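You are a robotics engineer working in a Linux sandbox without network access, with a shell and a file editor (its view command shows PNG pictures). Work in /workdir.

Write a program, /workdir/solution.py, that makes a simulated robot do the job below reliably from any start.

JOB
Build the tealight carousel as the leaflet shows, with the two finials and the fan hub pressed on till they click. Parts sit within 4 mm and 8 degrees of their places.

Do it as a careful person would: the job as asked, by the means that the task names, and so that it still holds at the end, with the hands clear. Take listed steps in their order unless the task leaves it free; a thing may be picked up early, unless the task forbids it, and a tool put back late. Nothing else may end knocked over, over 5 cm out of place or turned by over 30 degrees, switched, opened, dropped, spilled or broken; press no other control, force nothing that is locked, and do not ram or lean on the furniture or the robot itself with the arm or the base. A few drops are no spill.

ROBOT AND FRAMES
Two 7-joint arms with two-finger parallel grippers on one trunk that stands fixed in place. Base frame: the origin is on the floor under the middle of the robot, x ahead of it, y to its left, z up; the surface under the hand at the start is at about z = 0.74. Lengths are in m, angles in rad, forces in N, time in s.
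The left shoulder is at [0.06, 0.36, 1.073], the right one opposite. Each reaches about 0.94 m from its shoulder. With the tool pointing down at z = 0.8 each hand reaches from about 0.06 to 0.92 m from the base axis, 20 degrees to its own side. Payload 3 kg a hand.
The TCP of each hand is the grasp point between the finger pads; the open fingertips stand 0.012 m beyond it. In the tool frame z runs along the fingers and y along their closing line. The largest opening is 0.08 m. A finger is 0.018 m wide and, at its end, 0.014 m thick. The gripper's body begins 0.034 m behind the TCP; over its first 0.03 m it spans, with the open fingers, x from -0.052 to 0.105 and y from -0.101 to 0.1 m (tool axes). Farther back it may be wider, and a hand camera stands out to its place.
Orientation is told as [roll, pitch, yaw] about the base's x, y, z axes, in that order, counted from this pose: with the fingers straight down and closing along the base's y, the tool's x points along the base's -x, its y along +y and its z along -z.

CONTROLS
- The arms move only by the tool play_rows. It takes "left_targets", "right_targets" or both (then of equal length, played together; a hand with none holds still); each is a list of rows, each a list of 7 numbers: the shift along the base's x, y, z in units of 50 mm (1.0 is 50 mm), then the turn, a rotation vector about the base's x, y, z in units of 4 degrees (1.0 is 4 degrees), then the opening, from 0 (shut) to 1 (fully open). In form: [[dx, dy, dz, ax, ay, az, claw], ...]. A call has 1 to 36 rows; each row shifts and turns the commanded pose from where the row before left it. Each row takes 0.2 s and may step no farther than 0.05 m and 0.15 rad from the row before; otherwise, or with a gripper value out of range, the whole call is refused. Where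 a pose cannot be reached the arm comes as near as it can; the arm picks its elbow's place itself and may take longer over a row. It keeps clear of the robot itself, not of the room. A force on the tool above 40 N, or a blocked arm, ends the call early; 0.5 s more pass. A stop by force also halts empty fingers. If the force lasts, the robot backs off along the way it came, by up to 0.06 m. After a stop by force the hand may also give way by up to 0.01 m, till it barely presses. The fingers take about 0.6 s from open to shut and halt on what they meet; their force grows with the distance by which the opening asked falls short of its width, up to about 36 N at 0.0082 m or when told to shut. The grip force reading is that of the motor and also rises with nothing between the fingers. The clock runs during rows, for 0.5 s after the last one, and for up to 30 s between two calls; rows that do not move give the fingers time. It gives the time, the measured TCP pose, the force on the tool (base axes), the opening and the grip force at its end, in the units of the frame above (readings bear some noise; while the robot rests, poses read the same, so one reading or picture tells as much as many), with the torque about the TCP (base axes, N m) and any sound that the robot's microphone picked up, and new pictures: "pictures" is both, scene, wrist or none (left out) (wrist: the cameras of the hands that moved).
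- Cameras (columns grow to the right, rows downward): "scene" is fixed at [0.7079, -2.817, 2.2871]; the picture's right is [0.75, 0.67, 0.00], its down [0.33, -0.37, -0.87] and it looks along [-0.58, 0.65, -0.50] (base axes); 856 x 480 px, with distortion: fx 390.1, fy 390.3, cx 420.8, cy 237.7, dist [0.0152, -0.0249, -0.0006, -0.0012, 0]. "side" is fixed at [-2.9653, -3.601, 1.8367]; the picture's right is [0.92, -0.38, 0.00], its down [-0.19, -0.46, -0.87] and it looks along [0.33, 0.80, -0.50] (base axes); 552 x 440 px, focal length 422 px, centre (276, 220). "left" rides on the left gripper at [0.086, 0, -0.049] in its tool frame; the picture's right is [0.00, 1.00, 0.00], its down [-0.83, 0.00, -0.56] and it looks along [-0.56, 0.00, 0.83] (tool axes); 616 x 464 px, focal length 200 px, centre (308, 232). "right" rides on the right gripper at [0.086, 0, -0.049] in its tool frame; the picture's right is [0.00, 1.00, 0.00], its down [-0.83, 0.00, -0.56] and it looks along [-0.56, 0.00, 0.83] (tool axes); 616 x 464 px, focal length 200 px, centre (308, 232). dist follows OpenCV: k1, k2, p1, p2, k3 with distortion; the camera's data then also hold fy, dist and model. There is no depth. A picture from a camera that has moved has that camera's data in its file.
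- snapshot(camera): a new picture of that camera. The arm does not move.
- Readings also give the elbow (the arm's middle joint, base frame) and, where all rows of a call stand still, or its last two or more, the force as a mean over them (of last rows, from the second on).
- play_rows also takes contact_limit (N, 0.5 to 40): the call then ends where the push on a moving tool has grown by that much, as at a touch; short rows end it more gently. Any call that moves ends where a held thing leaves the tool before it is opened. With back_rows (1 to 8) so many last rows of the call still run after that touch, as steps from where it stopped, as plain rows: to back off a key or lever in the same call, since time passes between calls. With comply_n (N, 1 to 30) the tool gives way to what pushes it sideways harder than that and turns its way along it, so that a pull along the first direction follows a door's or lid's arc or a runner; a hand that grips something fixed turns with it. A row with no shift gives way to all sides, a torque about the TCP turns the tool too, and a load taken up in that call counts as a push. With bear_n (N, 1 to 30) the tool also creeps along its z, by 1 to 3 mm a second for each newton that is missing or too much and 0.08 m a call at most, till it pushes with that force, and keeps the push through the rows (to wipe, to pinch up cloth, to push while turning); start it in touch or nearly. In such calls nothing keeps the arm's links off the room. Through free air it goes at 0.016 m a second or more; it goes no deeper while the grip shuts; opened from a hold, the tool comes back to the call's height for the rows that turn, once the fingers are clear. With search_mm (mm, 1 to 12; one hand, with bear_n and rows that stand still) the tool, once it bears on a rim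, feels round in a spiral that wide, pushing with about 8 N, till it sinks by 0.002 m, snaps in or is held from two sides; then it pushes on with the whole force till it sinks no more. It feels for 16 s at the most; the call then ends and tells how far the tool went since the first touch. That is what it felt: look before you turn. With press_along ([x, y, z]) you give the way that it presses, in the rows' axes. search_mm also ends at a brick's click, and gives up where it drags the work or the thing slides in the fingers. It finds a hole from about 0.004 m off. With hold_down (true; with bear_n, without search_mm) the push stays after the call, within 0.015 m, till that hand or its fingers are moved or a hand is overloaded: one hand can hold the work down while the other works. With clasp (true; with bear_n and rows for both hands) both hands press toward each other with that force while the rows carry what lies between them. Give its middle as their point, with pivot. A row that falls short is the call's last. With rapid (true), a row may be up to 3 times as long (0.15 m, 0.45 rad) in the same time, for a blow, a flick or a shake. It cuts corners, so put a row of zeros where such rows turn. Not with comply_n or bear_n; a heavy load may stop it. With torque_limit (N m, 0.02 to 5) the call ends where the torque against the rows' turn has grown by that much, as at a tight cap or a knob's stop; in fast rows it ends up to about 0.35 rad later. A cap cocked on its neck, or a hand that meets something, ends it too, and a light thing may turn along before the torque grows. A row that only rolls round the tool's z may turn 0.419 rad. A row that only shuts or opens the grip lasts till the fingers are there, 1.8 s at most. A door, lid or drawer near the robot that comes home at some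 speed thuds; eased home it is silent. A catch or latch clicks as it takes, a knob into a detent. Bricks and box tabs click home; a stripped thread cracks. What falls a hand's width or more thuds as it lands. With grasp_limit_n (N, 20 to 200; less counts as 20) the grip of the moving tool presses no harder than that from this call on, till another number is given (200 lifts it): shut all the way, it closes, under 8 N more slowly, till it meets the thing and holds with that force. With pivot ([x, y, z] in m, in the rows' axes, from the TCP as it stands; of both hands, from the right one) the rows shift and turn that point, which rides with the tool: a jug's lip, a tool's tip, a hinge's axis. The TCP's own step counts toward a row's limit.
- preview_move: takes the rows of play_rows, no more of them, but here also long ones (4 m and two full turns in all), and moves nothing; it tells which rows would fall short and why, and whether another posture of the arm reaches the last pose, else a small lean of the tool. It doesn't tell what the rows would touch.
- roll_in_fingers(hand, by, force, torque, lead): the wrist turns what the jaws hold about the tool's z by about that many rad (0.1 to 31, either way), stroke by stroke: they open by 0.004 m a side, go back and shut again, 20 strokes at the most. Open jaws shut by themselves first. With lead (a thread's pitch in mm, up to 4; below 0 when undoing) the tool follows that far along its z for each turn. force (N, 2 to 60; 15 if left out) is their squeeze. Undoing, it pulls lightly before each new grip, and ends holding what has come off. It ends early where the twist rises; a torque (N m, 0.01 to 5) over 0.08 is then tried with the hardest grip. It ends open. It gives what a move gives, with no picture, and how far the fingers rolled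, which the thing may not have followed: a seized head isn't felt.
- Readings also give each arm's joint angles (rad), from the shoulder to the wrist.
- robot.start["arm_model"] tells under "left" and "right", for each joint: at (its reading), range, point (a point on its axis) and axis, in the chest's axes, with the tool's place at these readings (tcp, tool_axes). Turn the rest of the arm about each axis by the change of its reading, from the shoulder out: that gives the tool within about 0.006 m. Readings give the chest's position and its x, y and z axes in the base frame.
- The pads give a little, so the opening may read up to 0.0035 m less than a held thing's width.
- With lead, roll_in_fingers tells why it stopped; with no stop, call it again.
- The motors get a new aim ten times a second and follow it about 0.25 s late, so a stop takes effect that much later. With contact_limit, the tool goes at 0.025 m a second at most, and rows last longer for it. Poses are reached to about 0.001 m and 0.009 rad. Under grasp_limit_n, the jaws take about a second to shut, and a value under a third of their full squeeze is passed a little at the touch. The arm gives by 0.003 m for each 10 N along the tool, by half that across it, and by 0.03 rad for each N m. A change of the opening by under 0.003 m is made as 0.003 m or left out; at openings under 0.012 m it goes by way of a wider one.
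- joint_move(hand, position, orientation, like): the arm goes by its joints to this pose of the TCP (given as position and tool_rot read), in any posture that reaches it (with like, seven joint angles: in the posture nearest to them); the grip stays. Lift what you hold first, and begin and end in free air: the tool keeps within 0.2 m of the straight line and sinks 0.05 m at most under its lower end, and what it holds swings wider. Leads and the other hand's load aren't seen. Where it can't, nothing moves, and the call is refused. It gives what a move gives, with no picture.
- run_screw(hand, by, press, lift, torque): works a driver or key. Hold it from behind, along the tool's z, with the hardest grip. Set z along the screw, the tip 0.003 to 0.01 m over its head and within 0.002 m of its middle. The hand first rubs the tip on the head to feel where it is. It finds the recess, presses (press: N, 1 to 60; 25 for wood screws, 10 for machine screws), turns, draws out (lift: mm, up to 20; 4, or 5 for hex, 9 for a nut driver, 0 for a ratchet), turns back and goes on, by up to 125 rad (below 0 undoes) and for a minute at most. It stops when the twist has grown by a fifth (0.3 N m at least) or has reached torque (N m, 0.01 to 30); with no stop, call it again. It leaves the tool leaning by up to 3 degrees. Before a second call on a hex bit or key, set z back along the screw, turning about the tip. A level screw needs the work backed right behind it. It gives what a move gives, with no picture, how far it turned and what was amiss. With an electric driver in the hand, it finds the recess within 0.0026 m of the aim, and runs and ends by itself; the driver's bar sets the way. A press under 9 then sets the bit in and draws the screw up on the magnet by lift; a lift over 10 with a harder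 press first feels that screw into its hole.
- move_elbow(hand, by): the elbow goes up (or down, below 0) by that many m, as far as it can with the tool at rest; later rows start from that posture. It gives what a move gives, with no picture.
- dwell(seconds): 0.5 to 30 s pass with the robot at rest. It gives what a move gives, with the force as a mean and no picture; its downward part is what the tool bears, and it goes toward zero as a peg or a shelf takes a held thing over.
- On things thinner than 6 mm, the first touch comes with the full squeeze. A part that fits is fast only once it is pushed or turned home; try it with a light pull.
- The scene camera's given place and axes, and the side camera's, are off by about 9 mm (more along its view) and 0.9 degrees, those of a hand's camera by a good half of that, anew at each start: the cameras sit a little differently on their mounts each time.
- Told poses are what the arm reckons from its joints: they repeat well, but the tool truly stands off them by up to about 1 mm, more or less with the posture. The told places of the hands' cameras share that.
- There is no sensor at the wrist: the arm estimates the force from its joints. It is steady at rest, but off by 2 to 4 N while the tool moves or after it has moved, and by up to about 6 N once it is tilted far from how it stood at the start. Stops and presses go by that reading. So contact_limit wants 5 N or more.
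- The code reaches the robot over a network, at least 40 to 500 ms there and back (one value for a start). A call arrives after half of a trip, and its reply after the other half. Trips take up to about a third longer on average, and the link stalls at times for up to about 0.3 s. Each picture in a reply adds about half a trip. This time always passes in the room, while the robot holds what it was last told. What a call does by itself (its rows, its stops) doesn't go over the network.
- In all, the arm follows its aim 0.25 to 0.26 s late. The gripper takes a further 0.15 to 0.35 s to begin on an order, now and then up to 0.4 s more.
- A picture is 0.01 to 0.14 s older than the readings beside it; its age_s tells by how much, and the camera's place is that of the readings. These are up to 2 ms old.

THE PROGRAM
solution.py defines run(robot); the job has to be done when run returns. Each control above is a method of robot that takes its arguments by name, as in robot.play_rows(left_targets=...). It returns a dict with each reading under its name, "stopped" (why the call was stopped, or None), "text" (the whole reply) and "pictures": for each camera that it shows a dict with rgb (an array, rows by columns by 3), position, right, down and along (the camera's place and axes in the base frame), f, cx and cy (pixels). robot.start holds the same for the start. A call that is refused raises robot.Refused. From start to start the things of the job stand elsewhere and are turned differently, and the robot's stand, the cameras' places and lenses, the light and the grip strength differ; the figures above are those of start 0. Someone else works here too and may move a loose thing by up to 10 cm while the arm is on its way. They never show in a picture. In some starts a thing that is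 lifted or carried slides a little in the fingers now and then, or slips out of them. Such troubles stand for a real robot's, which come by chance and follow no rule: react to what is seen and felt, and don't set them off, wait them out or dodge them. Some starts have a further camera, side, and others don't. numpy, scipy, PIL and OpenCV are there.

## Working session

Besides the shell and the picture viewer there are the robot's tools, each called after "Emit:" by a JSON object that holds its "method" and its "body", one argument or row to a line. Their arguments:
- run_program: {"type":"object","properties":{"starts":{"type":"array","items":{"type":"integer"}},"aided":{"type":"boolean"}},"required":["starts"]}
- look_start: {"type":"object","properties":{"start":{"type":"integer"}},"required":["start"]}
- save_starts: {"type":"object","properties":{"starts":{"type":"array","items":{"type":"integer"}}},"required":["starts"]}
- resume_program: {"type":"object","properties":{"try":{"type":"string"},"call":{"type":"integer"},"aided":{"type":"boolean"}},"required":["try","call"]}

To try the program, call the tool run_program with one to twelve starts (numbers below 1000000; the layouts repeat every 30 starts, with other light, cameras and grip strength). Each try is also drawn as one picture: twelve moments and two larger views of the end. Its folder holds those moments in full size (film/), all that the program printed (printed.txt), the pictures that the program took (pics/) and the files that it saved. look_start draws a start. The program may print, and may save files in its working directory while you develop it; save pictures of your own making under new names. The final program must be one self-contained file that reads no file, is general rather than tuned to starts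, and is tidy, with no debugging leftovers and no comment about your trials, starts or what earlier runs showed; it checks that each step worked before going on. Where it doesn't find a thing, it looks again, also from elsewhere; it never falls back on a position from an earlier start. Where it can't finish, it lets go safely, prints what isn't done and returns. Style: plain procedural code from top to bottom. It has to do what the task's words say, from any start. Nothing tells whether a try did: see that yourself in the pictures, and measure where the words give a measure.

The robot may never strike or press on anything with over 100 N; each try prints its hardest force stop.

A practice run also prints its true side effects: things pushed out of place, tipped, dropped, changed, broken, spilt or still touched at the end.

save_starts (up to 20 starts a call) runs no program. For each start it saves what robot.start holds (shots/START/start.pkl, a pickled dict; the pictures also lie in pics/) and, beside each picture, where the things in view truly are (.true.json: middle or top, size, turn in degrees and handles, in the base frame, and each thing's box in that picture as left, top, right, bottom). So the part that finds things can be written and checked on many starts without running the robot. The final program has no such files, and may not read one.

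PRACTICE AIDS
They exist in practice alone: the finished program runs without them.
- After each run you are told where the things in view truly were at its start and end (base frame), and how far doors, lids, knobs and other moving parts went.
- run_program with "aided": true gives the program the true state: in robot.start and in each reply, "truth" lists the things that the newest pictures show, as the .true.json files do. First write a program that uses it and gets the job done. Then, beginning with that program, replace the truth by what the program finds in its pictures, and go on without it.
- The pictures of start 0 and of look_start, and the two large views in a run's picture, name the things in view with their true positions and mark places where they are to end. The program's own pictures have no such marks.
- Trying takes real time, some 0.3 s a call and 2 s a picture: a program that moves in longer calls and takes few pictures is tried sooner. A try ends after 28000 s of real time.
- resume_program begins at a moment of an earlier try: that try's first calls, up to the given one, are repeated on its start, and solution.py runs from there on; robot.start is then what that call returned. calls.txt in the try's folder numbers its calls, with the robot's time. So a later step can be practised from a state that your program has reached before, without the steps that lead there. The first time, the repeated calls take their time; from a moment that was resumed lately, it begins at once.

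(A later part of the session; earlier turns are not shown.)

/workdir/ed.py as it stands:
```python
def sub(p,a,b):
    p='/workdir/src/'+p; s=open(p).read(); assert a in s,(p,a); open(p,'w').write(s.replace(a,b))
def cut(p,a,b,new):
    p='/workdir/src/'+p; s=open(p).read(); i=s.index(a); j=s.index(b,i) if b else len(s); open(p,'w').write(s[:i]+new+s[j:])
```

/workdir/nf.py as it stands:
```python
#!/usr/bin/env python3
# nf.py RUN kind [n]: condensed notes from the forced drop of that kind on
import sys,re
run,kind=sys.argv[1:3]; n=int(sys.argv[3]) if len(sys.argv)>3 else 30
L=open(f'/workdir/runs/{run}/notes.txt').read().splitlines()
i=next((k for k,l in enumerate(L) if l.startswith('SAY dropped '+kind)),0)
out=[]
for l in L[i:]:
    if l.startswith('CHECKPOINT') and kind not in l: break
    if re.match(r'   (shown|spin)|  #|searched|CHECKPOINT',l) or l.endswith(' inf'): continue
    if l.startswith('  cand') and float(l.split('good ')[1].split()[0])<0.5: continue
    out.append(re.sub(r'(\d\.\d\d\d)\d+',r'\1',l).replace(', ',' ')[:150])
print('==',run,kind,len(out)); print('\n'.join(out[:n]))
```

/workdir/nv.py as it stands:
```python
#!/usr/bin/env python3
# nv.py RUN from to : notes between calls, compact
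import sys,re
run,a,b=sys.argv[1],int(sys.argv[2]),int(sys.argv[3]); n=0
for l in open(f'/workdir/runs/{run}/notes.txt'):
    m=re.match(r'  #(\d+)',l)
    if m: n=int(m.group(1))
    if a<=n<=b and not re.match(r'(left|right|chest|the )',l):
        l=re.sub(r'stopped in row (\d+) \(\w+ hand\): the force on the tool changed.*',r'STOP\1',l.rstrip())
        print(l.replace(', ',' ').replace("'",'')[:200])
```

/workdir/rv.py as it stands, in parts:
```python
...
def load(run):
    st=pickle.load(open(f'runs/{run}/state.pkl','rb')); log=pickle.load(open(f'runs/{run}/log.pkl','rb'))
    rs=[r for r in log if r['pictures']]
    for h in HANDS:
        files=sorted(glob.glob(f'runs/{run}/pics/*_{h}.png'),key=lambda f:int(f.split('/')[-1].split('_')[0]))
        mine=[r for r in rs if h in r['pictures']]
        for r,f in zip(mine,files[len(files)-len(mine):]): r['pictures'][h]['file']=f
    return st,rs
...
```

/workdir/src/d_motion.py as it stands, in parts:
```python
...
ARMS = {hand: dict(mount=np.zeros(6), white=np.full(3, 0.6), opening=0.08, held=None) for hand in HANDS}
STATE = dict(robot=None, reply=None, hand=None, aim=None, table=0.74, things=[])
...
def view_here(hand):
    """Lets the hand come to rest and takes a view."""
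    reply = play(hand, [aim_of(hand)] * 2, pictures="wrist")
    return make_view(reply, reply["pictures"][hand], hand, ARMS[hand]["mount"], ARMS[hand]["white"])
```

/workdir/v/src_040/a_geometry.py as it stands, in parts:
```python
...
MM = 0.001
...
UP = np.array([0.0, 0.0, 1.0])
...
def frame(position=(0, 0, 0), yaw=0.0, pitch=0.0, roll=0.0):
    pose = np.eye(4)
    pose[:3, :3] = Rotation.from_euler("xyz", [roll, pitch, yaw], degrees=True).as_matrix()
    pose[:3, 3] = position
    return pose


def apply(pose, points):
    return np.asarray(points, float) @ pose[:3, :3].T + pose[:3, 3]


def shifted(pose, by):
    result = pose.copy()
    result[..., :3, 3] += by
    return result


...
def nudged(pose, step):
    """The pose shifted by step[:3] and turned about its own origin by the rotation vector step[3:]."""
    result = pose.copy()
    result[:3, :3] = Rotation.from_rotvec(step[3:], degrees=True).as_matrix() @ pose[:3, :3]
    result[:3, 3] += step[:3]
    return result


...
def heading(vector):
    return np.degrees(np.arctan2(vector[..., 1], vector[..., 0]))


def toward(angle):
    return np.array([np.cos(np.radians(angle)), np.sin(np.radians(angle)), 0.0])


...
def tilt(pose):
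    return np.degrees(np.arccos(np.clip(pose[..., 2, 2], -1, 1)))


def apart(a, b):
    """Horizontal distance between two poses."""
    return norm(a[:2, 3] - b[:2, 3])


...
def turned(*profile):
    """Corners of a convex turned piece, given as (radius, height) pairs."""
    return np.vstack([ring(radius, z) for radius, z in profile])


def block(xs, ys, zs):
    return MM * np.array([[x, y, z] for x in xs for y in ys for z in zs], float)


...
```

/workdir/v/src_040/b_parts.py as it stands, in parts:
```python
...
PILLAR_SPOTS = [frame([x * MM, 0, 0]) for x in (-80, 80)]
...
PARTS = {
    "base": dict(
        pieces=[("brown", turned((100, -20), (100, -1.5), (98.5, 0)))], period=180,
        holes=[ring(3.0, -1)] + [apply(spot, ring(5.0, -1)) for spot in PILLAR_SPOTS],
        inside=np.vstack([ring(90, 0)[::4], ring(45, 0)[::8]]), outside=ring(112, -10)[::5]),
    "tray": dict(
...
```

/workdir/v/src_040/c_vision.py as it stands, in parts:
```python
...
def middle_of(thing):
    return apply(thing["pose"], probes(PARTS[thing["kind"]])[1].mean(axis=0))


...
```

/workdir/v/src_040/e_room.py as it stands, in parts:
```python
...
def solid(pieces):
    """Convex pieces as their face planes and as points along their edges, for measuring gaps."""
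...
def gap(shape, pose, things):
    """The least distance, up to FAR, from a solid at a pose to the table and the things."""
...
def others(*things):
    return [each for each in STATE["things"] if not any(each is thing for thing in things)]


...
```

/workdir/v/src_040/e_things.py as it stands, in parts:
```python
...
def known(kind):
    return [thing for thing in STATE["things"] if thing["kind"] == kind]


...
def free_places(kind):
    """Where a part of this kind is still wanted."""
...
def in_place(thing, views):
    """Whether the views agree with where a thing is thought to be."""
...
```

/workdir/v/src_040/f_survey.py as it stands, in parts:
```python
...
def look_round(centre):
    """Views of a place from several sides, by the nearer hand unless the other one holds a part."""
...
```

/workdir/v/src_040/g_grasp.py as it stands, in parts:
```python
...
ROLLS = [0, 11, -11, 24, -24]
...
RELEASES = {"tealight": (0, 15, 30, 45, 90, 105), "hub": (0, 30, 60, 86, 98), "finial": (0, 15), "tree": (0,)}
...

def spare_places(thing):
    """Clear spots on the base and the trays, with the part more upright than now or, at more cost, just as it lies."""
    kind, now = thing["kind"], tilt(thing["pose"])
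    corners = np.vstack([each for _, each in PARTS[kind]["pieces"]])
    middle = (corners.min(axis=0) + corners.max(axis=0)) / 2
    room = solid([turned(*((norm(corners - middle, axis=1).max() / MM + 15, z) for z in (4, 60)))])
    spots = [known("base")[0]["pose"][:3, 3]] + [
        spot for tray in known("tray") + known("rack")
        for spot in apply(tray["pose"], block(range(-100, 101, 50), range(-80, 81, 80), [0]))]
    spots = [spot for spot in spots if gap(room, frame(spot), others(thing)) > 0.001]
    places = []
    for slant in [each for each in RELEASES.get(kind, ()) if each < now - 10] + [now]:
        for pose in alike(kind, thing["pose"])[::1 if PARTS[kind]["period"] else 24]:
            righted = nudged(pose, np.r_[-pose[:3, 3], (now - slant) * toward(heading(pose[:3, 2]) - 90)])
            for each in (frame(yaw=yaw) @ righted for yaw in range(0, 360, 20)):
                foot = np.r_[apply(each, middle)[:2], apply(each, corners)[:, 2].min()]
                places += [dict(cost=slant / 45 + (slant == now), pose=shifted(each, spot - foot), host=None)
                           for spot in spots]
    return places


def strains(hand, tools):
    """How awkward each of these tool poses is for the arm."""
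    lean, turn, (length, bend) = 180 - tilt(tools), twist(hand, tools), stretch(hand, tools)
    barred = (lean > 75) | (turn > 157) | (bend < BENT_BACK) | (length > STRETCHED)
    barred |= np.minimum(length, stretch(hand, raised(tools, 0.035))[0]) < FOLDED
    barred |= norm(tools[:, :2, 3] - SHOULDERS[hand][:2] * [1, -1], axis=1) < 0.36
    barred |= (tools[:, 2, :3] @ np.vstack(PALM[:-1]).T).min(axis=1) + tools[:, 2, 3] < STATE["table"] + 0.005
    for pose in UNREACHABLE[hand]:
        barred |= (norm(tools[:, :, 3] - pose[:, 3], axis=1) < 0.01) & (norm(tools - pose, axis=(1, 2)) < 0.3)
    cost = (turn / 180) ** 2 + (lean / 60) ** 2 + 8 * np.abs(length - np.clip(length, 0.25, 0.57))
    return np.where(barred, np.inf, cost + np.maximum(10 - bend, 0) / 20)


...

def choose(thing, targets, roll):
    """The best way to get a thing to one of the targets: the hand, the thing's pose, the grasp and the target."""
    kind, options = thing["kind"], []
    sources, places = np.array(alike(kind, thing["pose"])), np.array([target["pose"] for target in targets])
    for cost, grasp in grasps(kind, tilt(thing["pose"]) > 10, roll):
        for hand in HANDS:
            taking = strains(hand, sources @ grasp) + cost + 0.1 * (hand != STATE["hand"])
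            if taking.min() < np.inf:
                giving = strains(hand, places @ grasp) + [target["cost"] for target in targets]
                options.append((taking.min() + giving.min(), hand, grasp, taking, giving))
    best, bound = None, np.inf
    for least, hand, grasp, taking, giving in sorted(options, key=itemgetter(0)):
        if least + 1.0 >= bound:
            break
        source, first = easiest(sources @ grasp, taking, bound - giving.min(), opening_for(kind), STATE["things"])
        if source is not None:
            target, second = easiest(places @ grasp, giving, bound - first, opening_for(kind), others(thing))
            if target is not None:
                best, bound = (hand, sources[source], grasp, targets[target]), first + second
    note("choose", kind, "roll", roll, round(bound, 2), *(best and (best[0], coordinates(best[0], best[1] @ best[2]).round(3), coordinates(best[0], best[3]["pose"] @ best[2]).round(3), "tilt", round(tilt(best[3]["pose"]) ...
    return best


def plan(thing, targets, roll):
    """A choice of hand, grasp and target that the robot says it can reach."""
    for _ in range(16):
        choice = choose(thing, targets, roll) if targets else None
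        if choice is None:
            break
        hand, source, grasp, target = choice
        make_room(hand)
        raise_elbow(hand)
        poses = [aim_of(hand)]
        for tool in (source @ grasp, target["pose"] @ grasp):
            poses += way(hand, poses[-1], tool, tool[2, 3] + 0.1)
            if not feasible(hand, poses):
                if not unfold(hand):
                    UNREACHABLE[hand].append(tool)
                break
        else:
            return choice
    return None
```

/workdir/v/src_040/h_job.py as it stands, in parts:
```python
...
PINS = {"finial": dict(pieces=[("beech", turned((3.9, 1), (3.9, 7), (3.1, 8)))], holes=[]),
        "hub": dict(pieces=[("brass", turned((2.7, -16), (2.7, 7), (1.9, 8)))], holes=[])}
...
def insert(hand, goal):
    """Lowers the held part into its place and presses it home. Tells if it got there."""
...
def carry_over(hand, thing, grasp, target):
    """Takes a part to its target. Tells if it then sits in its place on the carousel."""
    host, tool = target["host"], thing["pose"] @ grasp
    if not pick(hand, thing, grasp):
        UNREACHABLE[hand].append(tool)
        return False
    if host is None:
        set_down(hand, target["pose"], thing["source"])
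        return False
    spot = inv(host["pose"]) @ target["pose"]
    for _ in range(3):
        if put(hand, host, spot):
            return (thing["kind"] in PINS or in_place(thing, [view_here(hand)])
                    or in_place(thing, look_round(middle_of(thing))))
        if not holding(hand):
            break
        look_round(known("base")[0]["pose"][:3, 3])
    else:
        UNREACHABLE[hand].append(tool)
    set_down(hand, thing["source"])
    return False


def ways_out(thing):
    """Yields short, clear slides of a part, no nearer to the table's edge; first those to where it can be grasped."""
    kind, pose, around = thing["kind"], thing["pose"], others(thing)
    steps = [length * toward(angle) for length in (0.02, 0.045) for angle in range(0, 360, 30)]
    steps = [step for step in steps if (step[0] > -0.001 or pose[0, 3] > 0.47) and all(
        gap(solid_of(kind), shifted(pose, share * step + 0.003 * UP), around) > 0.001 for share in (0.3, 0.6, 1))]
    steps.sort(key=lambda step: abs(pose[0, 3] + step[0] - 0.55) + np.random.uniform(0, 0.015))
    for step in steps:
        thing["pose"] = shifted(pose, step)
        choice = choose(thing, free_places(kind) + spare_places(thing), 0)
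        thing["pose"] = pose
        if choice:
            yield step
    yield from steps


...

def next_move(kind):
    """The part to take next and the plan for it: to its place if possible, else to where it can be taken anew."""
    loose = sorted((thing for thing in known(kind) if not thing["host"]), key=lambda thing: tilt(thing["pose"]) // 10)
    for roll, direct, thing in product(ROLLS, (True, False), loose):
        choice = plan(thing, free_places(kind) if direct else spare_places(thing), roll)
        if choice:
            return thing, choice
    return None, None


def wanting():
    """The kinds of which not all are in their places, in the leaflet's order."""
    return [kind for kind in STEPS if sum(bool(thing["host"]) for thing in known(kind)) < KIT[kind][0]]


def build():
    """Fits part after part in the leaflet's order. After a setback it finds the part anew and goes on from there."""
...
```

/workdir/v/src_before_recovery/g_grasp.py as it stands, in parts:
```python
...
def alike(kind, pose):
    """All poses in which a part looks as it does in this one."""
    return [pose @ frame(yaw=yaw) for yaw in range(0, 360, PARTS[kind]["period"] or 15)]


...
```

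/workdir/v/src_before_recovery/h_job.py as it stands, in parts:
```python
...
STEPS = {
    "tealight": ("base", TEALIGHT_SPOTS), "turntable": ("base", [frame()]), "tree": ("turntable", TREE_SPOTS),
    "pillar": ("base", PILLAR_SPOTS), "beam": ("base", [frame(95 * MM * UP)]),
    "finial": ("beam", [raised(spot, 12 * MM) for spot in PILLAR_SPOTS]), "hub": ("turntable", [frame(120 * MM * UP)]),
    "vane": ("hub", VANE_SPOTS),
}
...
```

```bash
cd /workdir; cat slips.py; python3 slips.py 018 019 020 025 038 039 | cut -c1-200
```

```text
import glob,re,sys
n=0
for f in sorted(glob.glob('/workdir/runs/0*/notes.txt')):
    run=f.split('/')[-2]
    if run[:3] not in sys.argv[1:]: continue
    L=open(f).read().splitlines(); kind=None; n+=1; out=[]
    for i,l in enumerate(L):
        if l.startswith('CHECKPOINT'): kind=l.split()[2]
        if 'held thing left' in l:
            row=re.search(r'row (\d+)',l).group(1); pos=re.search(r't=\S+ (\[.*?\])',l).group(1)
            c=next((x for x in L[i:] if x.startswith('  cand '+kind) and x.endswith('True') and float(x.split('good ')[1].split()[0])>0.6),'')
            m=re.search(r'\] (\d+) score.*low (\S+)',c)
            out.append('%s r%s/%s z%.2f ->%s'%(kind,row,l.split()[3],eval(pos)[2],m and m.groups()))
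    if out: print(run,'; '.join(out))
print(n,'runs')
018_start62 tealight r9/11 z0.82 ->None; turntable r4/25 z0.96 ->None
018_start65 tealight r9/14 z0.81 ->None
019_start82 turntable r4/25 z0.96 ->('0', '4.6')
020_start86 hub r13/19 z0.95 ->('0', '18.9')
020_start88 hub r1/16 z0.81 ->('0', '19.1')
020_start91 beam r7/22 z0.94 ->('0', '26.2'); hub r5/17 z0.88 ->('0', '18.7'); hub r8/17 z0.94 ->('25', '19.1')
025_start122 tealight r4/4 z0.80 ->('0', '18.4')
025_start124 turntable r4/25 z0.97 ->('0', '5.5')
038_start135 tealight r3/10 z0.82 ->('0', '18.4'); tealight r10/15 z0.84 ->('0', '20.8'); tree r4/20 z0.86 ->('0', '10.5')
038_start139 tealight r7/17 z0.88 ->('0', '20.1')
038_start142 tree r11/21 z0.87 ->('0', '17.7')
039_start145 finial r35/36 z0.89 ->None
039_start149 tree r6/31 z0.89 ->('0', '-0.3'); tree r12/20 z0.87 ->('0', '17.8'); tree r11/19 z0.87 ->('106', '18.8')
039_start152 tree r13/22 z0.88 ->('0', '18.5')
68 runs
```

```bash
cd /workdir; ./nf.py 039_start144 tree 22; ./nf.py 039_start152 pillar 40; cat t34.py
```

```text
== 039_start144 tree 94
SAY dropped tree at call 251 [0.491 -0.086 0.888] 0.0
SAY setback tree at call 254 
  cand tree True [-53.169 -262.565 8.626] 95 score 0.58 good 0.66 low 18.4 True
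  cand tree True [-53.466 -262.729 7.796] 105 score 0.62 good 0.76 low 19.1 True
choose tree roll 0 3.03 right [0.52 -0.153 0.78 60.0 15.0 -0.0] [0.482 0.172 0.796 155.202 15.0 0.0] tilt 0
locate tree 2 0.9 [0.1 -0.6 0.2 0.0 0.0 0.0] [0.518 -0.156 0.758] tilt 0.0
inspect tree 0.7 [-0.0 -0.0 -1.5 -1.2 -1.2 -0.3]
locate turntable 2 0.82 [0.2 -0.4 1.7 -0.6 0.6 -0.2] [0.515 0.173 0.761] tilt 0.9
inspect tree 0.71 [0.2 0.2 -0.1 -0.2 0.4 -0.1]
locate turntable 3 0.84 [0.2 0.1 -0.0 -0.1 0.0 0.0] [0.515 0.173 0.761] tilt 1.0
over [-0.0 -0.0 10.4 0.0 -0.2 0.2]
inserted tree [-0.935 1.072 -2.117]
locate tree 1 0.61 [-0.4 1.2 -0.5 0.7 -0.7 -0.0] [0.484 0.172 0.775] tilt 0.0
choose tree roll 0 2.89 left [0.512 -0.104 0.781 -135.0 15.0 0.0] [0.534 0.146 0.798 -85.185 14.32 -0.766] tilt 1
locate tree 2 0.84 [0.8 0.3 -0.7 0.0 0.0 0.0] [0.514 -0.102 0.758] tilt 0.0
inspect tree 0.79 [0.1 -0.6 0.7 -0.4 0.7 -0.1]
locate turntable 2 0.94 [-0.6 0.4 -1.1 -0.4 -3.1 -0.6] [0.515 0.173 0.760] tilt 2.6
inspect tree 0.72 [-0.2 0.2 0.2 -0.2 -0.4 -0.0]
locate turntable 3 0.97 [-0.1 0.1 -0.0 0.1 0.0 0.0] [0.515 0.173 0.760] tilt 2.6
over [0.0 0.1 11.6 -0.1 -0.3 0.0]
inserted tree [0.540 -1.270 -4.201]
locate tree 1 0.68 [1.7 0.1 -0.6 1.1 2.3 -0.0] [0.533 0.148 0.775] tilt 0.0
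== 039_start152 pillar 49
SAY dropped pillar at call 378 [0.486 -0.005 0.918] 0.0
SAY setback pillar at call 381 
  cand pillar True [-33.721 -38.088 8.990] 91 score 0.86 good 0.56 low 18.5 False
  cand pillar True [-28.424 -56.697 10.114] 90 score 0.88 good 0.61 low 20.1 False
  cand pillar True [-27.608 -59.172 10.521] 89 score 0.87 good 0.63 low 19.7 False
  cand pillar True [-30.755 -48.632 9.264] 91 score 0.87 good 0.60 low 18.9 False
  cand pillar True [-24.347 -72.797 9.894] 90 score 0.85 good 0.64 low 19.8 False
  cand pillar True [-34.624 -36.630 7.526] 94 score 0.84 good 0.54 low 15.4 False
  cand pillar True [-25.656 -65.633 10.561] 88 score 0.85 good 0.64 low 19.0 False
  cand pillar True [-32.241 -44.022 10.147] 90 score 0.87 good 0.57 low 20.2 False
  cand pillar True [-34.149 -37.889 10.930] 89 score 0.84 good 0.58 low 20.2 False
  cand pillar True [-22.832 -77.298 10.228] 89 score 0.83 good 0.66 low 19.4 True
  cand pillar True [-20.040 -87.339 10.047] 89 score 0.82 good 0.87 low 19.4 True
choose pillar roll 0 0.7 right [0.6 -0.213 0.848 60.0 0.0 0.0] [0.515 -0.054 0.849 74.756 0.0 0.0] tilt 0
locate pillar 2 0.93 [-0.6 -1.0 0.8 0.1 -0.1 -0.0] [0.599 -0.213 0.759] tilt 0.2
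inspect pillar 0.8 [-0.1 -0.5 1.0 0.5 -0.1 -0.0]
locate base 2 0.93 [-0.1 0.6 0.5 0.0 0.0 0.1] [0.515 0.026 0.76] tilt 0.0
inspect pillar 0.81 [-0.0 -0.1 -0.1 0.0 -0.1 -0.0]
locate base 3 0.94 [0.1 0.1 0.0 0.0 0.0 -0.0] [0.515 0.026 0.76] tilt 0.0
over [-0.2 0.2 17.1 0.1 0.2 0.1]
inserted pillar [0.684 1.218 0.426]
  cand pillar True [-30.953 -46.845 9.014] 91 score 0.87 good 0.55 low 19.8 False
  cand pillar True [-26.831 -60.815 9.117] 90 score 0.86 good 0.63 low 20.2 False
  cand pillar True [-24.246 -73.986 10.083] 90 score 0.85 good 0.66 low 20.5 True
  cand pillar True [-27.711 -58.798 9.707] 90 score 0.87 good 0.61 low 20.4 False
  cand pillar True [-32.743 -36.402 5.883] 97 score 0.85 good 0.56 low 12.2 False
  cand pillar True [-26.655 -62.723 10.029] 89 score 0.87 good 0.63 low 19.8 False
  cand pillar True [-30.903 -48.752 9.103] 93 score 0.85 good 0.58 low 18.0 False
  cand pillar True [-28.328 -56.447 9.597] 88 score 0.84 good 0.56 low 19.1 False
  cand pillar True [-34.952 -27.203 5.733] 94 score 0.83 good 0.51 low 14.5 False
  cand pillar True [-23.317 -76.778 9.691] 90 score 0.85 good 0.65 low 20.4 True
  cand pillar True [-34.098 -27.853 5.751] 94 score 0.84 good 0.57 low 14.5 False
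  cand pillar True [-33.119 -37.679 8.495] 92 score 0.87 good 0.55 low 18.0 False
  cand pillar True [-32.057 -45.11 9.409] 91 score 0.87 good 0.58 low 19.6 False
  cand pillar True [-27.742 -59.942 10.214] 89 score 0.86 good 0.59 low 20.1 False
  cand pillar True [-19.924 -87.6 9.499] 89 score 0.86 good 0.80 low 20.1 True
  cand pillar True [-31.897 -43.055 8.771] 91 score 0.88 good 0.59 low 18.8 False
  cand pillar True [-29.180 -52.588 8.586] 92 score 0.88 good 0.59 low 17.8 False
  cand pillar True [-31.434 -46.282 9.452] 90 score 0.87 good 0.57 low 20.2 False
  cand pillar True [-24.253 -74.520 9.816] 90 score 0.86 good 0.63 low 20.2 True
# replan after recorded searches: t34.py RUN:call:kind
from rv import *
import dev,sys,time
def note(*a):
    if 'choose' in a[0]: print('   ',*[x.round(2).tolist() if isinstance(x,np.ndarray) else x for x in a[1:]])
dev.note=note
for spec in sys.argv[1:]:
    run,call,kind=spec.split(':'); st,rs=load(run)
    sh=min((s for s in st['shots'] if s['tag']=='search' and s['views']),key=lambda s:abs(s['call']-int(call)))
    views,_=setup(sh,rs); centre=np.mean([v['camera'][:3,3] for v in views],0)
    if not missing(kind): STATE['things']=others(known(kind)[-1])
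    seek(views,kind,centre,[0.18,0.18]); th=known(kind)[-1]; t=time.time()
    print(spec,(middle_of(th)/MM).round(),round(tilt(th['pose'])))
    for roll,direct in product(ROLLS,(True,False)):
        tg=free_places(kind) if direct else spare_places(th)
        c=tg and choose(th,tg,roll)
        if c: print('   direct',direct,'grasp at',(c[2][:3,3]/MM).round()); break
    print('   %.0fs'%(time.time()-t),flush=True)
```

```bash
cd /workdir; ./nf.py 039_start152 pillar 60 | tail -10; grep -n "CHECKPOINT\|SAY\|searched" runs/039_start152/notes.txt | tail -14 | cut -c1-150; cat rs.py; python3 rs.py 039_start152 395 1
```

```text
  cand pillar True [-24.253 -74.520 9.816] 90 score 0.86 good 0.63 low 20.2 True
  cand pillar True [-33.121 -35.496 6.282] 95 score 0.85 good 0.56 low 14.2 False
  cand pillar True [-27.239 -59.946 9.080] 91 score 0.87 good 0.63 low 19.5 False
  cand pillar True [-28.778 -54.566 9.696] 88 score 0.86 good 0.52 low 18.6 False
  cand pillar True [-31.063 -47.507 9.185] 92 score 0.86 good 0.58 low 18.7 False
  cand pillar True [-24.755 -59.553 -0.875] 105 score 0.83 good 0.50 low 1.4 False
  cand pillar True [-23.862 -75.759 9.657] 90 score 0.84 good 0.63 low 20.2 True
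  cand pillar True [-27.325 -59.167 8.461] 92 score 0.84 good 0.65 low 18.3 False
  cand pillar True [-24.037 -72.934 9.450] 90 score 0.85 good 0.63 low 20.1 False
  cand pillar True [-20.137 -87.491 9.662] 89 score 0.82 good 0.83 low 19.9 True
401:SAY setback tree at call 325 
412:searched [0.5008, -0.215, 0.8831] 4 {'hub': 1, 'finial': 2, 'tree': 3, 'turntable': 1, 'pillar': 2, 'beam': 1, 'vane': 6, 'tealight': 4}
413:CHECKPOINT 337 tree real 428
452:CHECKPOINT 364 pillar real 482
465:SAY dropped pillar at call 378 [0.486, -0.005, 0.918] 0.0
469:SAY setback pillar at call 381 
504:searched [0.4867, -0.0066, 0.8872] 4 {'hub': 1, 'finial': 2, 'tree': 3, 'turntable': 1, 'pillar': 2, 'beam': 1, 'vane': 6, 'tealight': 4}
505:CHECKPOINT 393 pillar real 634
542:CHECKPOINT 420 pillar real 659
590:searched [0.4951, -0.0618, 0.7696] 4 {'hub': 1, 'finial': 2, 'tree': 3, 'turntable': 1, 'pillar': 2, 'beam': 1, 'vane': 6, 'tealight': 4}
591:CHECKPOINT 432 pillar real 994
629:searched [0.4908, -0.0477, 0.7701] 4 {'hub': 1, 'finial': 2, 'tree': 3, 'turntable': 1, 'pillar': 2, 'beam': 1, 'vane': 6, 'tealight': 4}
630:CHECKPOINT 445 pillar real 1279
679:searched [0.4952, -0.0614, 0.7695] 4 {'hub': 1, 'finial': 2, 'tree': 3, 'turntable': 1, 'pillar': 2, 'beam': 1, 'vane': 6, 'tealight': 4}
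#!/usr/bin/env python3
# rs.py RUN call : the search views nearest to a call, with all known things outlined
from rv import *
run,call=sys.argv[1],int(sys.argv[2]); st,rs=load(run); sc=float(sys.argv[3]) if len(sys.argv)>3 else 1.2
sh=min((s for s in st['shots'] if s['tag'] in('search','survey') and s['views']),key=lambda s:abs(s['call']-call))
views,_=setup(sh,rs); ims=[]
for v in views:
    im=np.clip(v['rgb'][...,::-1]*(170/255/v['white'].mean()),0,255).astype('u1'); im=cv2.resize(im,None,fx=sc,fy=sc,interpolation=cv2.INTER_CUBIC)
    for t in STATE['things']:
        if t['kind'] in KIT and np.abs(project(v,middle_of(t))-v['centre']).max()<330:
            for o in outlines(v,PARTS[t['kind']],t['pose']):
                for u in o[2]: cv2.circle(im,tuple(((u+.5)*sc-.5).round().astype(int).clip(-9,9999).tolist()),0,(0,255,255) if t['host'] else (255,0,255),-1)
    h,w=im.shape[:2]; ims.append(im[::-1,::-1][int(h*.28):,int(w*.1):int(w*.9)].copy())
print(sh['call']); mont(ims,'v/r.png',2)
393
```

View /workdir/v/r.png

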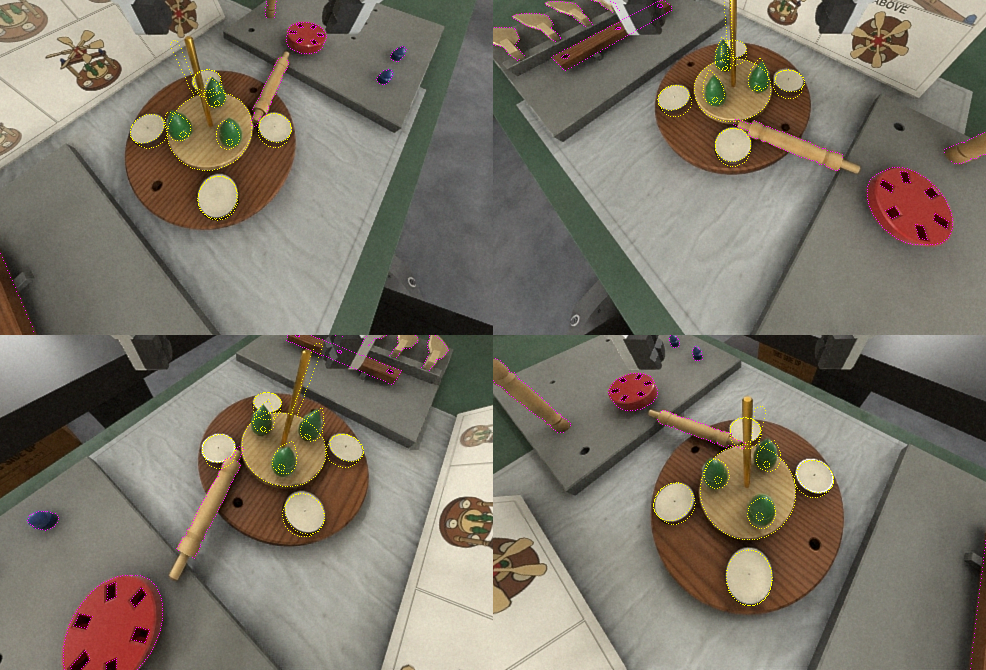

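```bash
cd /workdir; cat > /tmp/e.py <<'EOF'
import sys; sys.path.insert(0,'/workdir')
from ed import *
cut('g_grasp.py','def spare_places(thing):','def strains(','''def spare_places(thing, slants):
    """Clear spots on the base and the trays for a part at these tilts."""
    kind, now = thing["kind"], tilt(thing["pose"])
    corners = np.vstack([each for _, each in PARTS[kind]["pieces"]])
    middle = (corners.min(axis=0) + corners.max(axis=0)) / 2
    room = solid([turned(*((norm(corners - middle, axis=1).max() / MM + 15, z) for z in (4, 60)))])
    spots = [known("base")[0]["pose"][:3, 3]] + [
        spot for tray in known("tray") + known("rack")
        for spot in apply(tray["pose"], block(range(-108, 109, 54), range(-88, 89, 88), [0]))]
    spots = [spot for spot in spots if gap(room, frame(spot), others(thing)) > 0.001]
    places = []
    for slant, pose in product(slants, alike(kind, thing["pose"])[::1 if PARTS[kind]["period"] else 24]):
        righted = nudged(pose, np.r_[-pose[:3, 3], (now - slant) * toward(heading(pose[:3, 2]) - 90)])
        for each in (frame(yaw=yaw) @ righted for yaw in range(0, 360, 20)):
            foot = np.r_[apply(each, middle)[:2], apply(each, corners)[:, 2].min()]
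            places += [dict(cost=slant / 45, pose=shifted(each, spot - foot), host=None) for spot in spots]
    return places


def righting_places(thing):
    """Where a part that has fallen over can be left more upright. A tree rights itself in a pillar's wide hole."""
    kind, now, base = thing["kind"], tilt(thing["pose"]), known("base")[0]
    places = spare_places(thing, [slant for slant in RELEASES.get(kind, ()) if slant < now - 10])
    if kind == "tree" and now > 30:
        for spot, yaw, slant in product(PILLAR_SPOTS, range(0, 360, 15), range(-18, 19, 9)):
            leaning = frame((abs(slant) / 8 - 5) * MM * UP, yaw, slant) @ frame(5 * MM * UP)
            places.append(dict(cost=abs(slant) / 30, pose=base["pose"] @ spot @ leaning, host=base))
    return places


''')
sub('g_grasp.py','''def choose(thing, targets, roll):
    """The best way to get a thing to one of the targets: the hand, the thing's pose, the grasp and the target."""
    kind, options = thing["kind"], []
    sources, places = np.array(alike(kind, thing["pose"])), np.array([target["pose"] for target in targets])
''','''def choose(thing, sources, targets, roll):
    """The best way to get a thing from one of these poses to one of the targets: hand, pose, grasp and target."""
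    if not (sources and targets):
        return None
    kind, options = thing["kind"], []
    sources, places = np.array(sources), np.array([target["pose"] for target in targets])
''')
sub('g_grasp.py','''        choice = choose(thing, targets, roll) if targets else None
''','''        choice = choose(thing, alike(thing["kind"], thing["pose"]), targets, roll)
''')
sub('g_grasp.py','''def plan(thing, targets, roll):''','''def destinations(thing):
    """Yields where a part may go: to its place, else more upright, else as it lies to where either can be done."""
    homes = free_places(thing["kind"])
    yield homes
    upright = righting_places(thing)
    yield upright
    stages = [place["pose"] for place in spare_places(thing, [tilt(thing["pose"])])]
    for _ in range(4):
        choice = choose(thing, stages, homes + [dict(place, cost=place["cost"] + 1) for place in upright], 0)
        if choice is None:
            break
        yield [dict(cost=0, pose=choice[1], host=None)]
        stages = [pose for pose in stages if apart(pose, choice[1]) > 0.1]


def plan(thing, targets, roll):''')
EOF
python3 /tmp/e.py; cat dev.py | head -20; cat ed.py; sed -n 1,30p rv.py
cat > t38.py <<'EOF'
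# replan offline at a checkpoint: t38.py RUN:call:kind
from rv import *
import dev,sys,time,pickle
def note(*a):
    if 'choose' in a[0]: print('   %.0fs'%(time.time()-t),*[x.round(2).tolist() if isinstance(x,np.ndarray) else x for x in a[1:]],flush=True)
dev.note=note
for spec in sys.argv[1:]:
    run,call,kind=spec.split(':'); st=pickle.load(open(f'runs/{run}/state.pkl','rb'))
    call=min(st['checks'],key=lambda c:abs(c-int(call)))
    arms,state=pickle.loads(st['checks'][call]); ARMS.update(arms); STATE.update(state)
    th=max((x for x in known(kind) if not x['host']),key=lambda x:tilt(x['pose'])); t=time.time()
    print(run,call,(middle_of(th)/MM).round(),round(tilt(th['pose'])),round(heading(th['pose'][:3,2])),'base',known('base')[0]['pose'][:2,3].round(3))
    for k,tg in enumerate(destinations(th)):
        c=choose(th,alike(kind,th['pose']),tg,0)
        if c: print('   stage',k,'grasp at',(c[2][:3,3]/MM).round(),c[3]['host'] and c[3]['host']['kind']); break
EOF
for r in 144 147 149 150 151; do grep "CHECKPOINT.*tree\|SAY" runs/039_start$r/notes.txt | cut -d' ' -f1-6 | tr '\n' ';' | sed 's/CHECKPOINT/C/g; s/tree real [0-9]*//g; s/SAY //g; s/ at call//g' | cut -c1-330; echo; done
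```

```text
import glob,sys,time,pickle
exec(''.join(open(f).read() for f in sorted(glob.glob('/workdir/src/[a-y]_*.py'))))
from ds import loadrun
from mont import mont
np.set_printoptions(precision=2,suppress=True,linewidth=170)
def draw(view,items,scale=3,pad=25,span=2,gain=None):
    "items: [(part,pose)] ; crop around them, rot180"
    P=np.vstack([o[2] for part,pose in items for o in outlines(view,part,pose)])
    x0,y0=np.clip(P.min(0)-pad,0,[600,450]).astype(int);x1,y1=np.clip(P.max(0)+pad,[x0+8,y0+8],[616,464]).astype(int)
    im=np.clip(view['rgb'][y0:y1,x0:x1,::-1]*(gain or 170/255/view['white'].mean()),0,255).astype('u1')
    if scale>20: scale=scale/max(im.shape[:2])
    im=cv2.resize(im,None,fx=scale,fy=scale,interpolation=cv2.INTER_CUBIC)
    for part,pose in items:
        for o in outlines(view,part,pose):
            for u in o[2]:
                q=((u-[x0,y0]+.5)*scale-.5); cv2.circle(im,(int(q[0]*8),int(q[1]*8)),6,(0,255,255) if sample(view['free'],u[None])[0]>.99 else (255,0,255),-1,cv2.LINE_AA,3)
    return im[::-1,::-1].copy()
def whiteof(views,base):
    pts=apply(base,np.array([0.12*toward(a)-0.02*UP for a in range(0,360,5)]))
    c=np.vstack([sample(v['rgb'],project(v,pts))[sample(v['free'],project(v,pts))>.99] for v in views])
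def sub(p,a,b):
    p='/workdir/src/'+p; s=open(p).read(); assert a in s,(p,a); open(p,'w').write(s.replace(a,b))
def cut(p,a,b,new):
    p='/workdir/src/'+p; s=open(p).read(); i=s.index(a); j=s.index(b,i) if b else len(s); open(p,'w').write(s[:i]+new+s[j:])
#!/usr/bin/env python3
# rv.py RUN [kind[:tag] | a-b] [size] [cols]: overlays of the fits
from dev import *
def load(run):
    st=pickle.load(open(f'runs/{run}/state.pkl','rb')); log=pickle.load(open(f'runs/{run}/log.pkl','rb'))
    rs=[r for r in log if r['pictures']]
    for h in HANDS:
        files=sorted(glob.glob(f'runs/{run}/pics/*_{h}.png'),key=lambda f:int(f.split('/')[-1].split('_')[0]))
        mine=[r for r in rs if h in r['pictures']]
        for r,f in zip(mine,files[len(files)-len(mine):]): r['pictures'][h]['file']=f
    return st,rs
def view_of(rs,k,arms):
    r=rs[k]; h=list(r['pictures'])[0]; p=r['pictures'][h]
    p['rgb']=cv2.imread(p['file'])[:,:,::-1].copy()
    v=make_view(r,p,h,arms[h]['mount'],arms[h]['white']); v['index']=k
    return v
def setup(sh,rs):
    import copy
    th,arms=copy.deepcopy(sh['state']); STATE['things']=th; ARMS.update(arms); STATE['table']=known('base')[0]['pose'][2,3]-.02
    return [view_of(rs,k,arms) for k in sh['views']],(th[sh['thing'][0]] if sh['thing'] else None)
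if __name__=='__main__':
    run=sys.argv[1]; sel=sys.argv[2]; size=int(sys.argv[3]) if len(sys.argv)>3 else 400; cols=int(sys.argv[4]) if len(sys.argv)>4 else 4
    st,rs=load(run); ims=[]
    for i,sh in enumerate(st['shots']):
        if sel[0].isdigit():
            a,b=map(int,sel.split('-'))
            if not a<=sh['call']<=b: continue
        elif sh['kind']!=sel.split(':')[0] or (':' in sel and sh['tag']!=sel.split(':')[1]): continue
        views,thing=setup(sh,rs)
        if sh['tag']=='locate': views=unhidden(views,thing)
setback tealight 167;C 237 ;dropped tree 251;setback tree 254;C 266 ;C 293 ;C 324 ;setback tree 343;C 357 ;setback tree 377;C 389 ;setback tree 408;C 420 ;setback tree 439;C 451 ;setback tree 470;C 482 ;setback tree 501;C 513 ;setback tree 532;C 544 ;setback tree 563;C 575 ;setback tree 594;C 606 ;setback tree 625;C 637 ;setback

setback tealight 141;setback tealight 199;C 267 ;dropped tree 281;setback tree 284;C 296 ;C 323 ;C 353 ;setback tree 374;C 386 ;setback tree 405;C 417 ;setback tree 436;C 448 ;setback tree 467;C 479 ;setback tree 498;C 510 ;setback tree 529;C 541 ;setback tree 560;C 572 ;setback tree 591;C 603 ;setback tree 622;C 634 ;setback tr

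setback tealight 170;C 240 ;dropped tree 254;setback tree 257;C 269 ;setback tree 286;C 298 ;C 325 ;C 352 ;setback tree 369;C 381 ;setback tree 398;C 410 ;setback tree 429;C 441 ;setback tree 460;C 472 ;setback tree 491;C 503 ;setback tree 522;C 534 ;setback tree 553;C 565 ;setback tree 584;C 596 ;setback tree 615;C 627 ;setback

setback tealight 167;C 236 ;C 263 ;C 290 ;dropped tree 304;setback tree 307;C 319 ;setback tree 338;C 350 ;setback tree 369;C 381 ;setback tree 400;C 412 ;setback tree 431;C 443 ;setback tree 462;C 474 ;setback tree 493;C 505 ;setback tree 524;C 536 ;setback tree 555;C 567 ;setback tree 586;C 598 ;setback tree 617;C 629 ;setback

setback tealight 102;setback tealight 187;C 256 ;dropped tree 270;setback tree 273;C 285 ;C 316 ;C 343 ;setback tree 364;C 376 ;setback tree 396;C 408 ;setback tree 427;C 439 ;setback tree 458;C 470 ;setback tree 489;C 501 ;setback tree 520;C 532 ;setback tree 551;C 563 ;setback tree 582;C 594 ;setback tree 613;C 625 ;setback tr
```

```bash
cd /workdir; (timeout 550 python3 t38.py 039_start144:266:tree 039_start147:296:tree > v/a.txt 2>&1 &  timeout 550 python3 t38.py 039_start150:319:tree 039_start151:285:tree > v/b.txt 2>&1; wait); cat v/a.txt v/b.txt | cut -c1-190
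```

```text
039_start144 266 [462. -89. 768.] 105 45 base [0.52 0.17]
   1s tree roll 0 inf
   1s tree roll 0 inf
   11s tree roll 0 5.06 left [0.45, -0.2, 0.78, -175.38, 60.48, -0.0] [0.51, 0.25, 0.78, -99.8, -27.0, 0.0] tilt 18
   11s tree roll 0 2.39 right [0.45, -0.1, 0.78, 46.55, 0.61, -7.23] [0.46, -0.2, 0.78, 184.62, 0.48, 0.0] tilt 105
   stage 2 grasp at [-6.  0. 11.] None
039_start147 296 [500. -59. 767.] 105 97 base [0.62 0.11]
   0s tree roll 0 inf
   1s tree roll 0 inf
   6s tree roll 0 5.43 left [0.48, -0.25, 0.78, -182.95, 60.49, 0.0] [0.62, 0.19, 0.78, -75.13, -27.0, -0.0] tilt 18
   6s tree roll 0 inf
   10s tree roll 0 7.56 right [0.7, -0.23, 0.78, -82.95, 60.49, -0.0] [0.62, 0.19, 0.78, -45.13, -27.0, 0.0] tilt 18
   10s tree roll 0 inf
   11s tree roll 0 inf
039_start150 319 [ 716. -139.  749.] 107 69 base [ 0.63 -0.04]
   0s tree roll 0 inf
   1s tree roll 0 inf
   3s tree roll 0 5.1 right [0.58, -0.39, 0.78, -91.3, 62.42, 0.0] [0.65, -0.07, 0.8, 141.21, -42.95, -1.24] tilt 2
   4s tree roll 0 3.76 right [0.71, -0.15, 0.76, 71.3, 7.75, -14.43] [0.58, -0.39, 0.78, -91.3, 7.42, 0.0] tilt 107
   stage 2 grasp at [-9.  0. 11.] None
039_start151 285 [588. -35. 767.] 99 81 base [0.7  0.15]
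   2s tree roll 0 inf
   5s tree roll 0 inf
   8s tree roll 0 4.59 left [0.53, -0.19, 0.77, -179.18, 59.04, 0.0] [0.66, 0.15, 0.79, 43.38, -40.0, 0.0] tilt 0
   8s tree roll 0 2.34 right [0.59, -0.05, 0.77, 80.82, 4.04, 0.0] [0.54, -0.19, 0.77, 180.82, 4.04, 0.0] tilt 99
   stage 2 grasp at [-3.  0. 12.] None
```

```bash
cd /workdir; cat > /tmp/e.py <<'EOF'
import sys; sys.path.insert(0,'/workdir')
from ed import *
sub('g_grasp.py','''        yield [dict(cost=0, pose=choice[1], host=None)]
''','''        yield [dict(cost=0, pose=pose, host=None) for pose in alike(thing["kind"], choice[1])]
''')
cut('h_job.py','def next_move(kind):','def wanting(','''def next_move(kind):
    """The part to take next and the plan for it: to its place if possible, else to where it can be taken anew.

    Tealights that stand go before those on their rims and make room for them; of other parts a fallen one goes first.
    """
    loose = sorted((thing for thing in known(kind) if not thing["host"]),
                   key=lambda thing: tilt(thing["pose"]) // 10, reverse=kind != "tealight")
    for roll, thing in product(ROLLS, loose):
        for targets in destinations(thing):
            choice = plan(thing, targets, roll)
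            if choice:
                return thing, choice
    return None, None


''')
sub('h_job.py','''        thing["pose"] = shifted(pose, step)
        choice = choose(thing, free_places(kind) + spare_places(thing), 0)
        thing["pose"] = pose
''','''        thing["pose"] = shifted(pose, step)
        choice = choose(thing, alike(kind, thing["pose"]), free_places(kind) + spare_places(thing, [tilt(pose)]), 0)
        thing["pose"] = pose
''')
sub('h_job.py','''            return (thing["kind"] in PINS or in_place(thing, [view_here(hand)])
                    or in_place(thing, look_round(middle_of(thing))))
''','''            return host["kind"] == STEPS[thing["kind"]][0] and (
                thing["kind"] in PINS or in_place(thing, [view_here(hand)])
                or in_place(thing, look_round(middle_of(thing))))
''')
EOF
python3 /tmp/e.py; (timeout 550 python3 t38.py 039_start147:296:tree 039_start149:269:tree 039_start149:352:tree > v/a.txt 2>&1 &  timeout 550 python3 t38.py 039_start152:393:pillar 039_start146:420:pillar > v/b.txt 2>&1; wait); cat v/a.txt v/b.txt | cut -c1-190; grep "CHECKPOINT.*pillar\|SAY" runs/039_start146/notes.txt | cut -c1-80
```

```text
039_start147 296 [500. -59. 767.] 105 97 base [0.62 0.11]
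   1s tree roll 0 inf
   1s tree roll 0 inf
   9s tree roll 0 5.43 left [0.48, -0.25, 0.78, -182.95, 60.49, 0.0] [0.62, 0.19, 0.78, -75.13, -27.0, -0.0] tilt 18
   10s tree roll 0 inf
   17s tree roll 0 7.56 right [0.7, -0.23, 0.78, -82.95, 60.49, -0.0] [0.62, 0.19, 0.78, -45.13, -27.0, 0.0] tilt 18
   18s tree roll 0 inf
   20s tree roll 0 inf
039_start149 269 [ 530. -379.  776.] 0 0 base [0.47 0.04]
   8s tree roll 0 2.71 right [0.53, -0.38, 0.77, 45.0, 15.0, 0.0] [0.49, 0.07, 0.8, 91.27, 15.0, 0.0] tilt 0
   stage 0 grasp at [ 2.  0. 22.] turntable
039_start149 352 [ 530. -379.  775.] 0 0 base [0.47 0.04]
   5s tree roll 0 3.15 right [0.53, -0.38, 0.77, 45.0, 15.0, 0.0] [0.49, 0.02, 0.8, -29.81, 16.05, -3.27] tilt 3
   stage 0 grasp at [ 2.  0. 22.] turntable
039_start152 393 [495. -62. 770.] 89 106 base [0.52 0.03]
   3s pillar roll 0 inf
   5s pillar roll 0 2.87 right [0.42, -0.32, 0.78, 25.8, 43.92, 0.0] [0.52, -0.06, 0.85, 104.76, -45.0, 0.0] tilt 0
   7s pillar roll 0 4.01 right [0.5, -0.07, 0.78, 105.8, 8.93, 0.0] [0.38, -0.34, 0.77, 25.8, 8.93, 0.0] tilt 89
   stage 2 grasp at [-6.  0. 51.] None
039_start146 420 [531.  67. 779.] 79 136 base [0.54 0.12]
   6s pillar roll 0 inf
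   8s pillar roll 0 2.53 right [0.51, -0.21, 0.78, 56.26, 49.39, -0.0] [0.54, 0.2, 0.85, 55.77, -30.0, 0.0] tilt 0
   22s pillar roll 0 inf
   22s pillar roll 0 2.59 right [0.59, -0.21, 0.78, 96.26, 44.39, 0.0] [0.54, 0.2, 0.85, -19.23, -35.0, 0.0] tilt 0
   32s pillar roll 0 inf
   33s pillar roll 0 2.35 right [0.56, -0.28, 0.78, -63.74, 54.39, 0.0] [0.54, 0.2, 0.85, 55.77, -25.0, 0.0] tilt 0
   42s pillar roll 0 inf
   43s pillar roll 0 2.46 right [0.65, -0.28, 0.78, -83.74, 54.39, 0.0] [0.54, 0.2, 0.85, 55.77, -25.0, 0.0] tilt 0
   50s pillar roll 0 inf
SAY setback tealight at call 167 shunt
SAY dropped tree at call 307 [0.501, -0.15, 0.901] 0.0
SAY setback tree at call 310 
CHECKPOINT 356 pillar real 605
CHECKPOINT 387 pillar real 628
SAY dropped pillar at call 402 [0.577, 0.037, 1.018] 0.0
SAY setback pillar at call 405 
CHECKPOINT 420 pillar real 713
SAY drag pillar at call 433 [0.017, -0.01, 0.0]
CHECKPOINT 452 pillar real 1371
CHECKPOINT 465 pillar real 1686
```

```bash
cd /workdir; ./nv.py 039_start149 352 412 | grep -v "^   shown\| p [lr] 2  t\|^  cand" | cut -c1-175 | head -50
```

```text
locate tree 1 0.47 [0.4 2.0 -0.1 2.2 -2.5 -0.0] [0.4442 0.0442 0.7762] tilt 0.0
CHECKPOINT 352 tree real 624
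choose tree roll 0 3.15 right [0.531 -0.377 0.769 45.0 15.0 0.0] [0.494 0.016 0.797 -29.807 16.049 -3.269] tilt 3
  #356 p r 29  t=728.6 [0.5768 -0.3044 0.8096] [0.3 15.1 44.9] F [-1.3 -1.0 -1.2] w 0.0348 0.2
  #359 p r 7  t=732.8 [0.5317 -0.3772 0.8294] [0.2 15.0 45.1] F [-0.7 0.9 -1.2] w 0.0348 0.1
locate tree 2 0.92 [-0.2 -0.8 1.3 0.0 0.0 0.0] [0.5293 -0.3798 0.7488] tilt 0.0
  #362 p r 6  t=736.8 [0.5311 -0.3783 0.8004] [0.2 15.1 45.1] F [-0.4 -0.4 0.1] w 0.0348 0.0
  #363 p r 6 {contact_limit: 7} t=738.8 [0.5314 -0.3785 0.7706] [0.2 15.1 45.1] F [0.2 -1.2 -1.2] w 0.0348 0.1
  #365 p r 5  t=742.4 [0.5312 -0.3779 0.7859] [0.2 15.1 45.1] F [-0.3 -0.3 -1.4] w 0.0225 28.7
  #367 p r 20  t=746.1 [0.5416 -0.205 0.8699] [-1.8 15.5 13.1] F [0.1 0.7 0.5] w 0.0 21.5 stopped in row 12 (right hand): the held thing left the tool; the commanded pose is n
  #369 p r 6  t=749.9 [0.5412 -0.2052 0.9048] [-1.7 15.5 13.2] F [-0.6 0.8 -1.5] w 0.035 0.0
SAY setback tree at call 369
  #371 p r 17  t=754.6 [0.5325 -0.1829 0.9159] [0.0 0.3 -72.1] F [-0.7 0.7 -1.1] w 0.08 0.0
  #374 p r 16  t=760.6 [0.5168 -0.213 0.9162] [0.1 0.0 17.9] F [-0.8 1.7 -1.6] w 0.08 0.0
  #377 p r 16  t=766.6 [0.547 -0.2288 0.9159] [-0.1 0.0 107.7] F [-0.9 0.6 -0.6] w 0.08 0.0
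  #380 p r 16  t=772.5 [0.5629 -0.1983 0.9158] [0.0 -0.1 -162.0] F [-0.7 1.0 0.1] w 0.08 0.2
searched [0.5394 -0.2054 0.8758] 4 {hub: 1 finial: 2 tree: 3 turntable: 1 pillar: 2 beam: 1 vane: 6 tealight: 4}
CHECKPOINT 381 tree real 661
choose tree roll 0 3.15 right [0.537 -0.267 0.787 60.0 15.0 -0.0] [0.494 0.016 0.797 -29.807 16.049 -3.269] tilt 3
  #385 p r 25  t=788.3 [0.5603 -0.1841 0.8773] [-0.1 14.9 59.8] F [0.6 0.8 -0.5] w 0.0348 0.0
  #388 p r 8  t=792.6 [0.5369 -0.2671 0.8466] [-0.1 14.9 59.8] F [-0.1 2.0 -0.8] w 0.0348 0.1
locate tree 2 0.95 [0.0 -0.2 0.7 0.0 0.0 0.0] [0.5359 -0.2689 0.7662] tilt 0.0
  #391 p r 6  t=796.6 [0.5364 -0.2661 0.8174] [0.0 15.0 59.9] F [-0.5 0.1 -1.0] w 0.0348 0.1
  #392 p r 6 {contact_limit: 7} t=798.7 [0.537 -0.2663 0.7876] [0.0 15.0 59.9] F [-1.8 -0.5 -0.2] w 0.0348 0.0
  #394 p r 5  t=802.2 [0.5367 -0.2667 0.8036] [0.0 15.0 59.9] F [0.0 -1.0 -2.2] w 0.0225 28.0
  #396 p r 19  t=805.9 [0.546 -0.1228 0.8698] [-1.8 15.7 16.4] F [-0.8 0.2 -0.7] w 0.0 22.3 stopped in row 11 (right hand): the held thing left the tool; the commanded pose is
  #398 p r 6  t=809.6 [0.5463 -0.1229 0.9052] [-1.6 15.6 16.5] F [-1.1 0.0 0.0] w 0.035 0.1
SAY setback tree at call 398
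  #400 p r 17  t=814.4 [0.5327 -0.1024 0.9156] [-0.2 0.3 -63.8] F [-0.7 0.8 -1.7] w 0.0795 0.1
  #403 p r 16  t=820.3 [0.5221 -0.1341 0.9154] [0.1 0.0 26.0] F [0.5 2.5 -0.1] w 0.0795 0.1
  #406 p r 16  t=826.3 [0.5551 -0.1455 0.9154] [0.1 -0.1 116.2] F [0.4 1.2 -0.7] w 0.0795 0.0
  #409 p r 16  t=832.3 [0.5655 -0.1131 0.916] [-0.1 0.1 -154.2] F [-0.7 0.5 -1.5] w 0.0795 0.0
searched [0.5435 -0.1234 0.8762] 4 {hub: 1 finial: 2 tree: 3 turntable: 1 pillar: 2 beam: 1 vane: 6 tealight: 4}
CHECKPOINT 410 tree real 782
choose tree roll 0 inf
choose tree roll 0 5.08 right [0.522 -0.209 0.774 61.683 -3.765 0.0] [0.541 -0.279 0.773 61.683 -3.765 0.0] tilt 104
```

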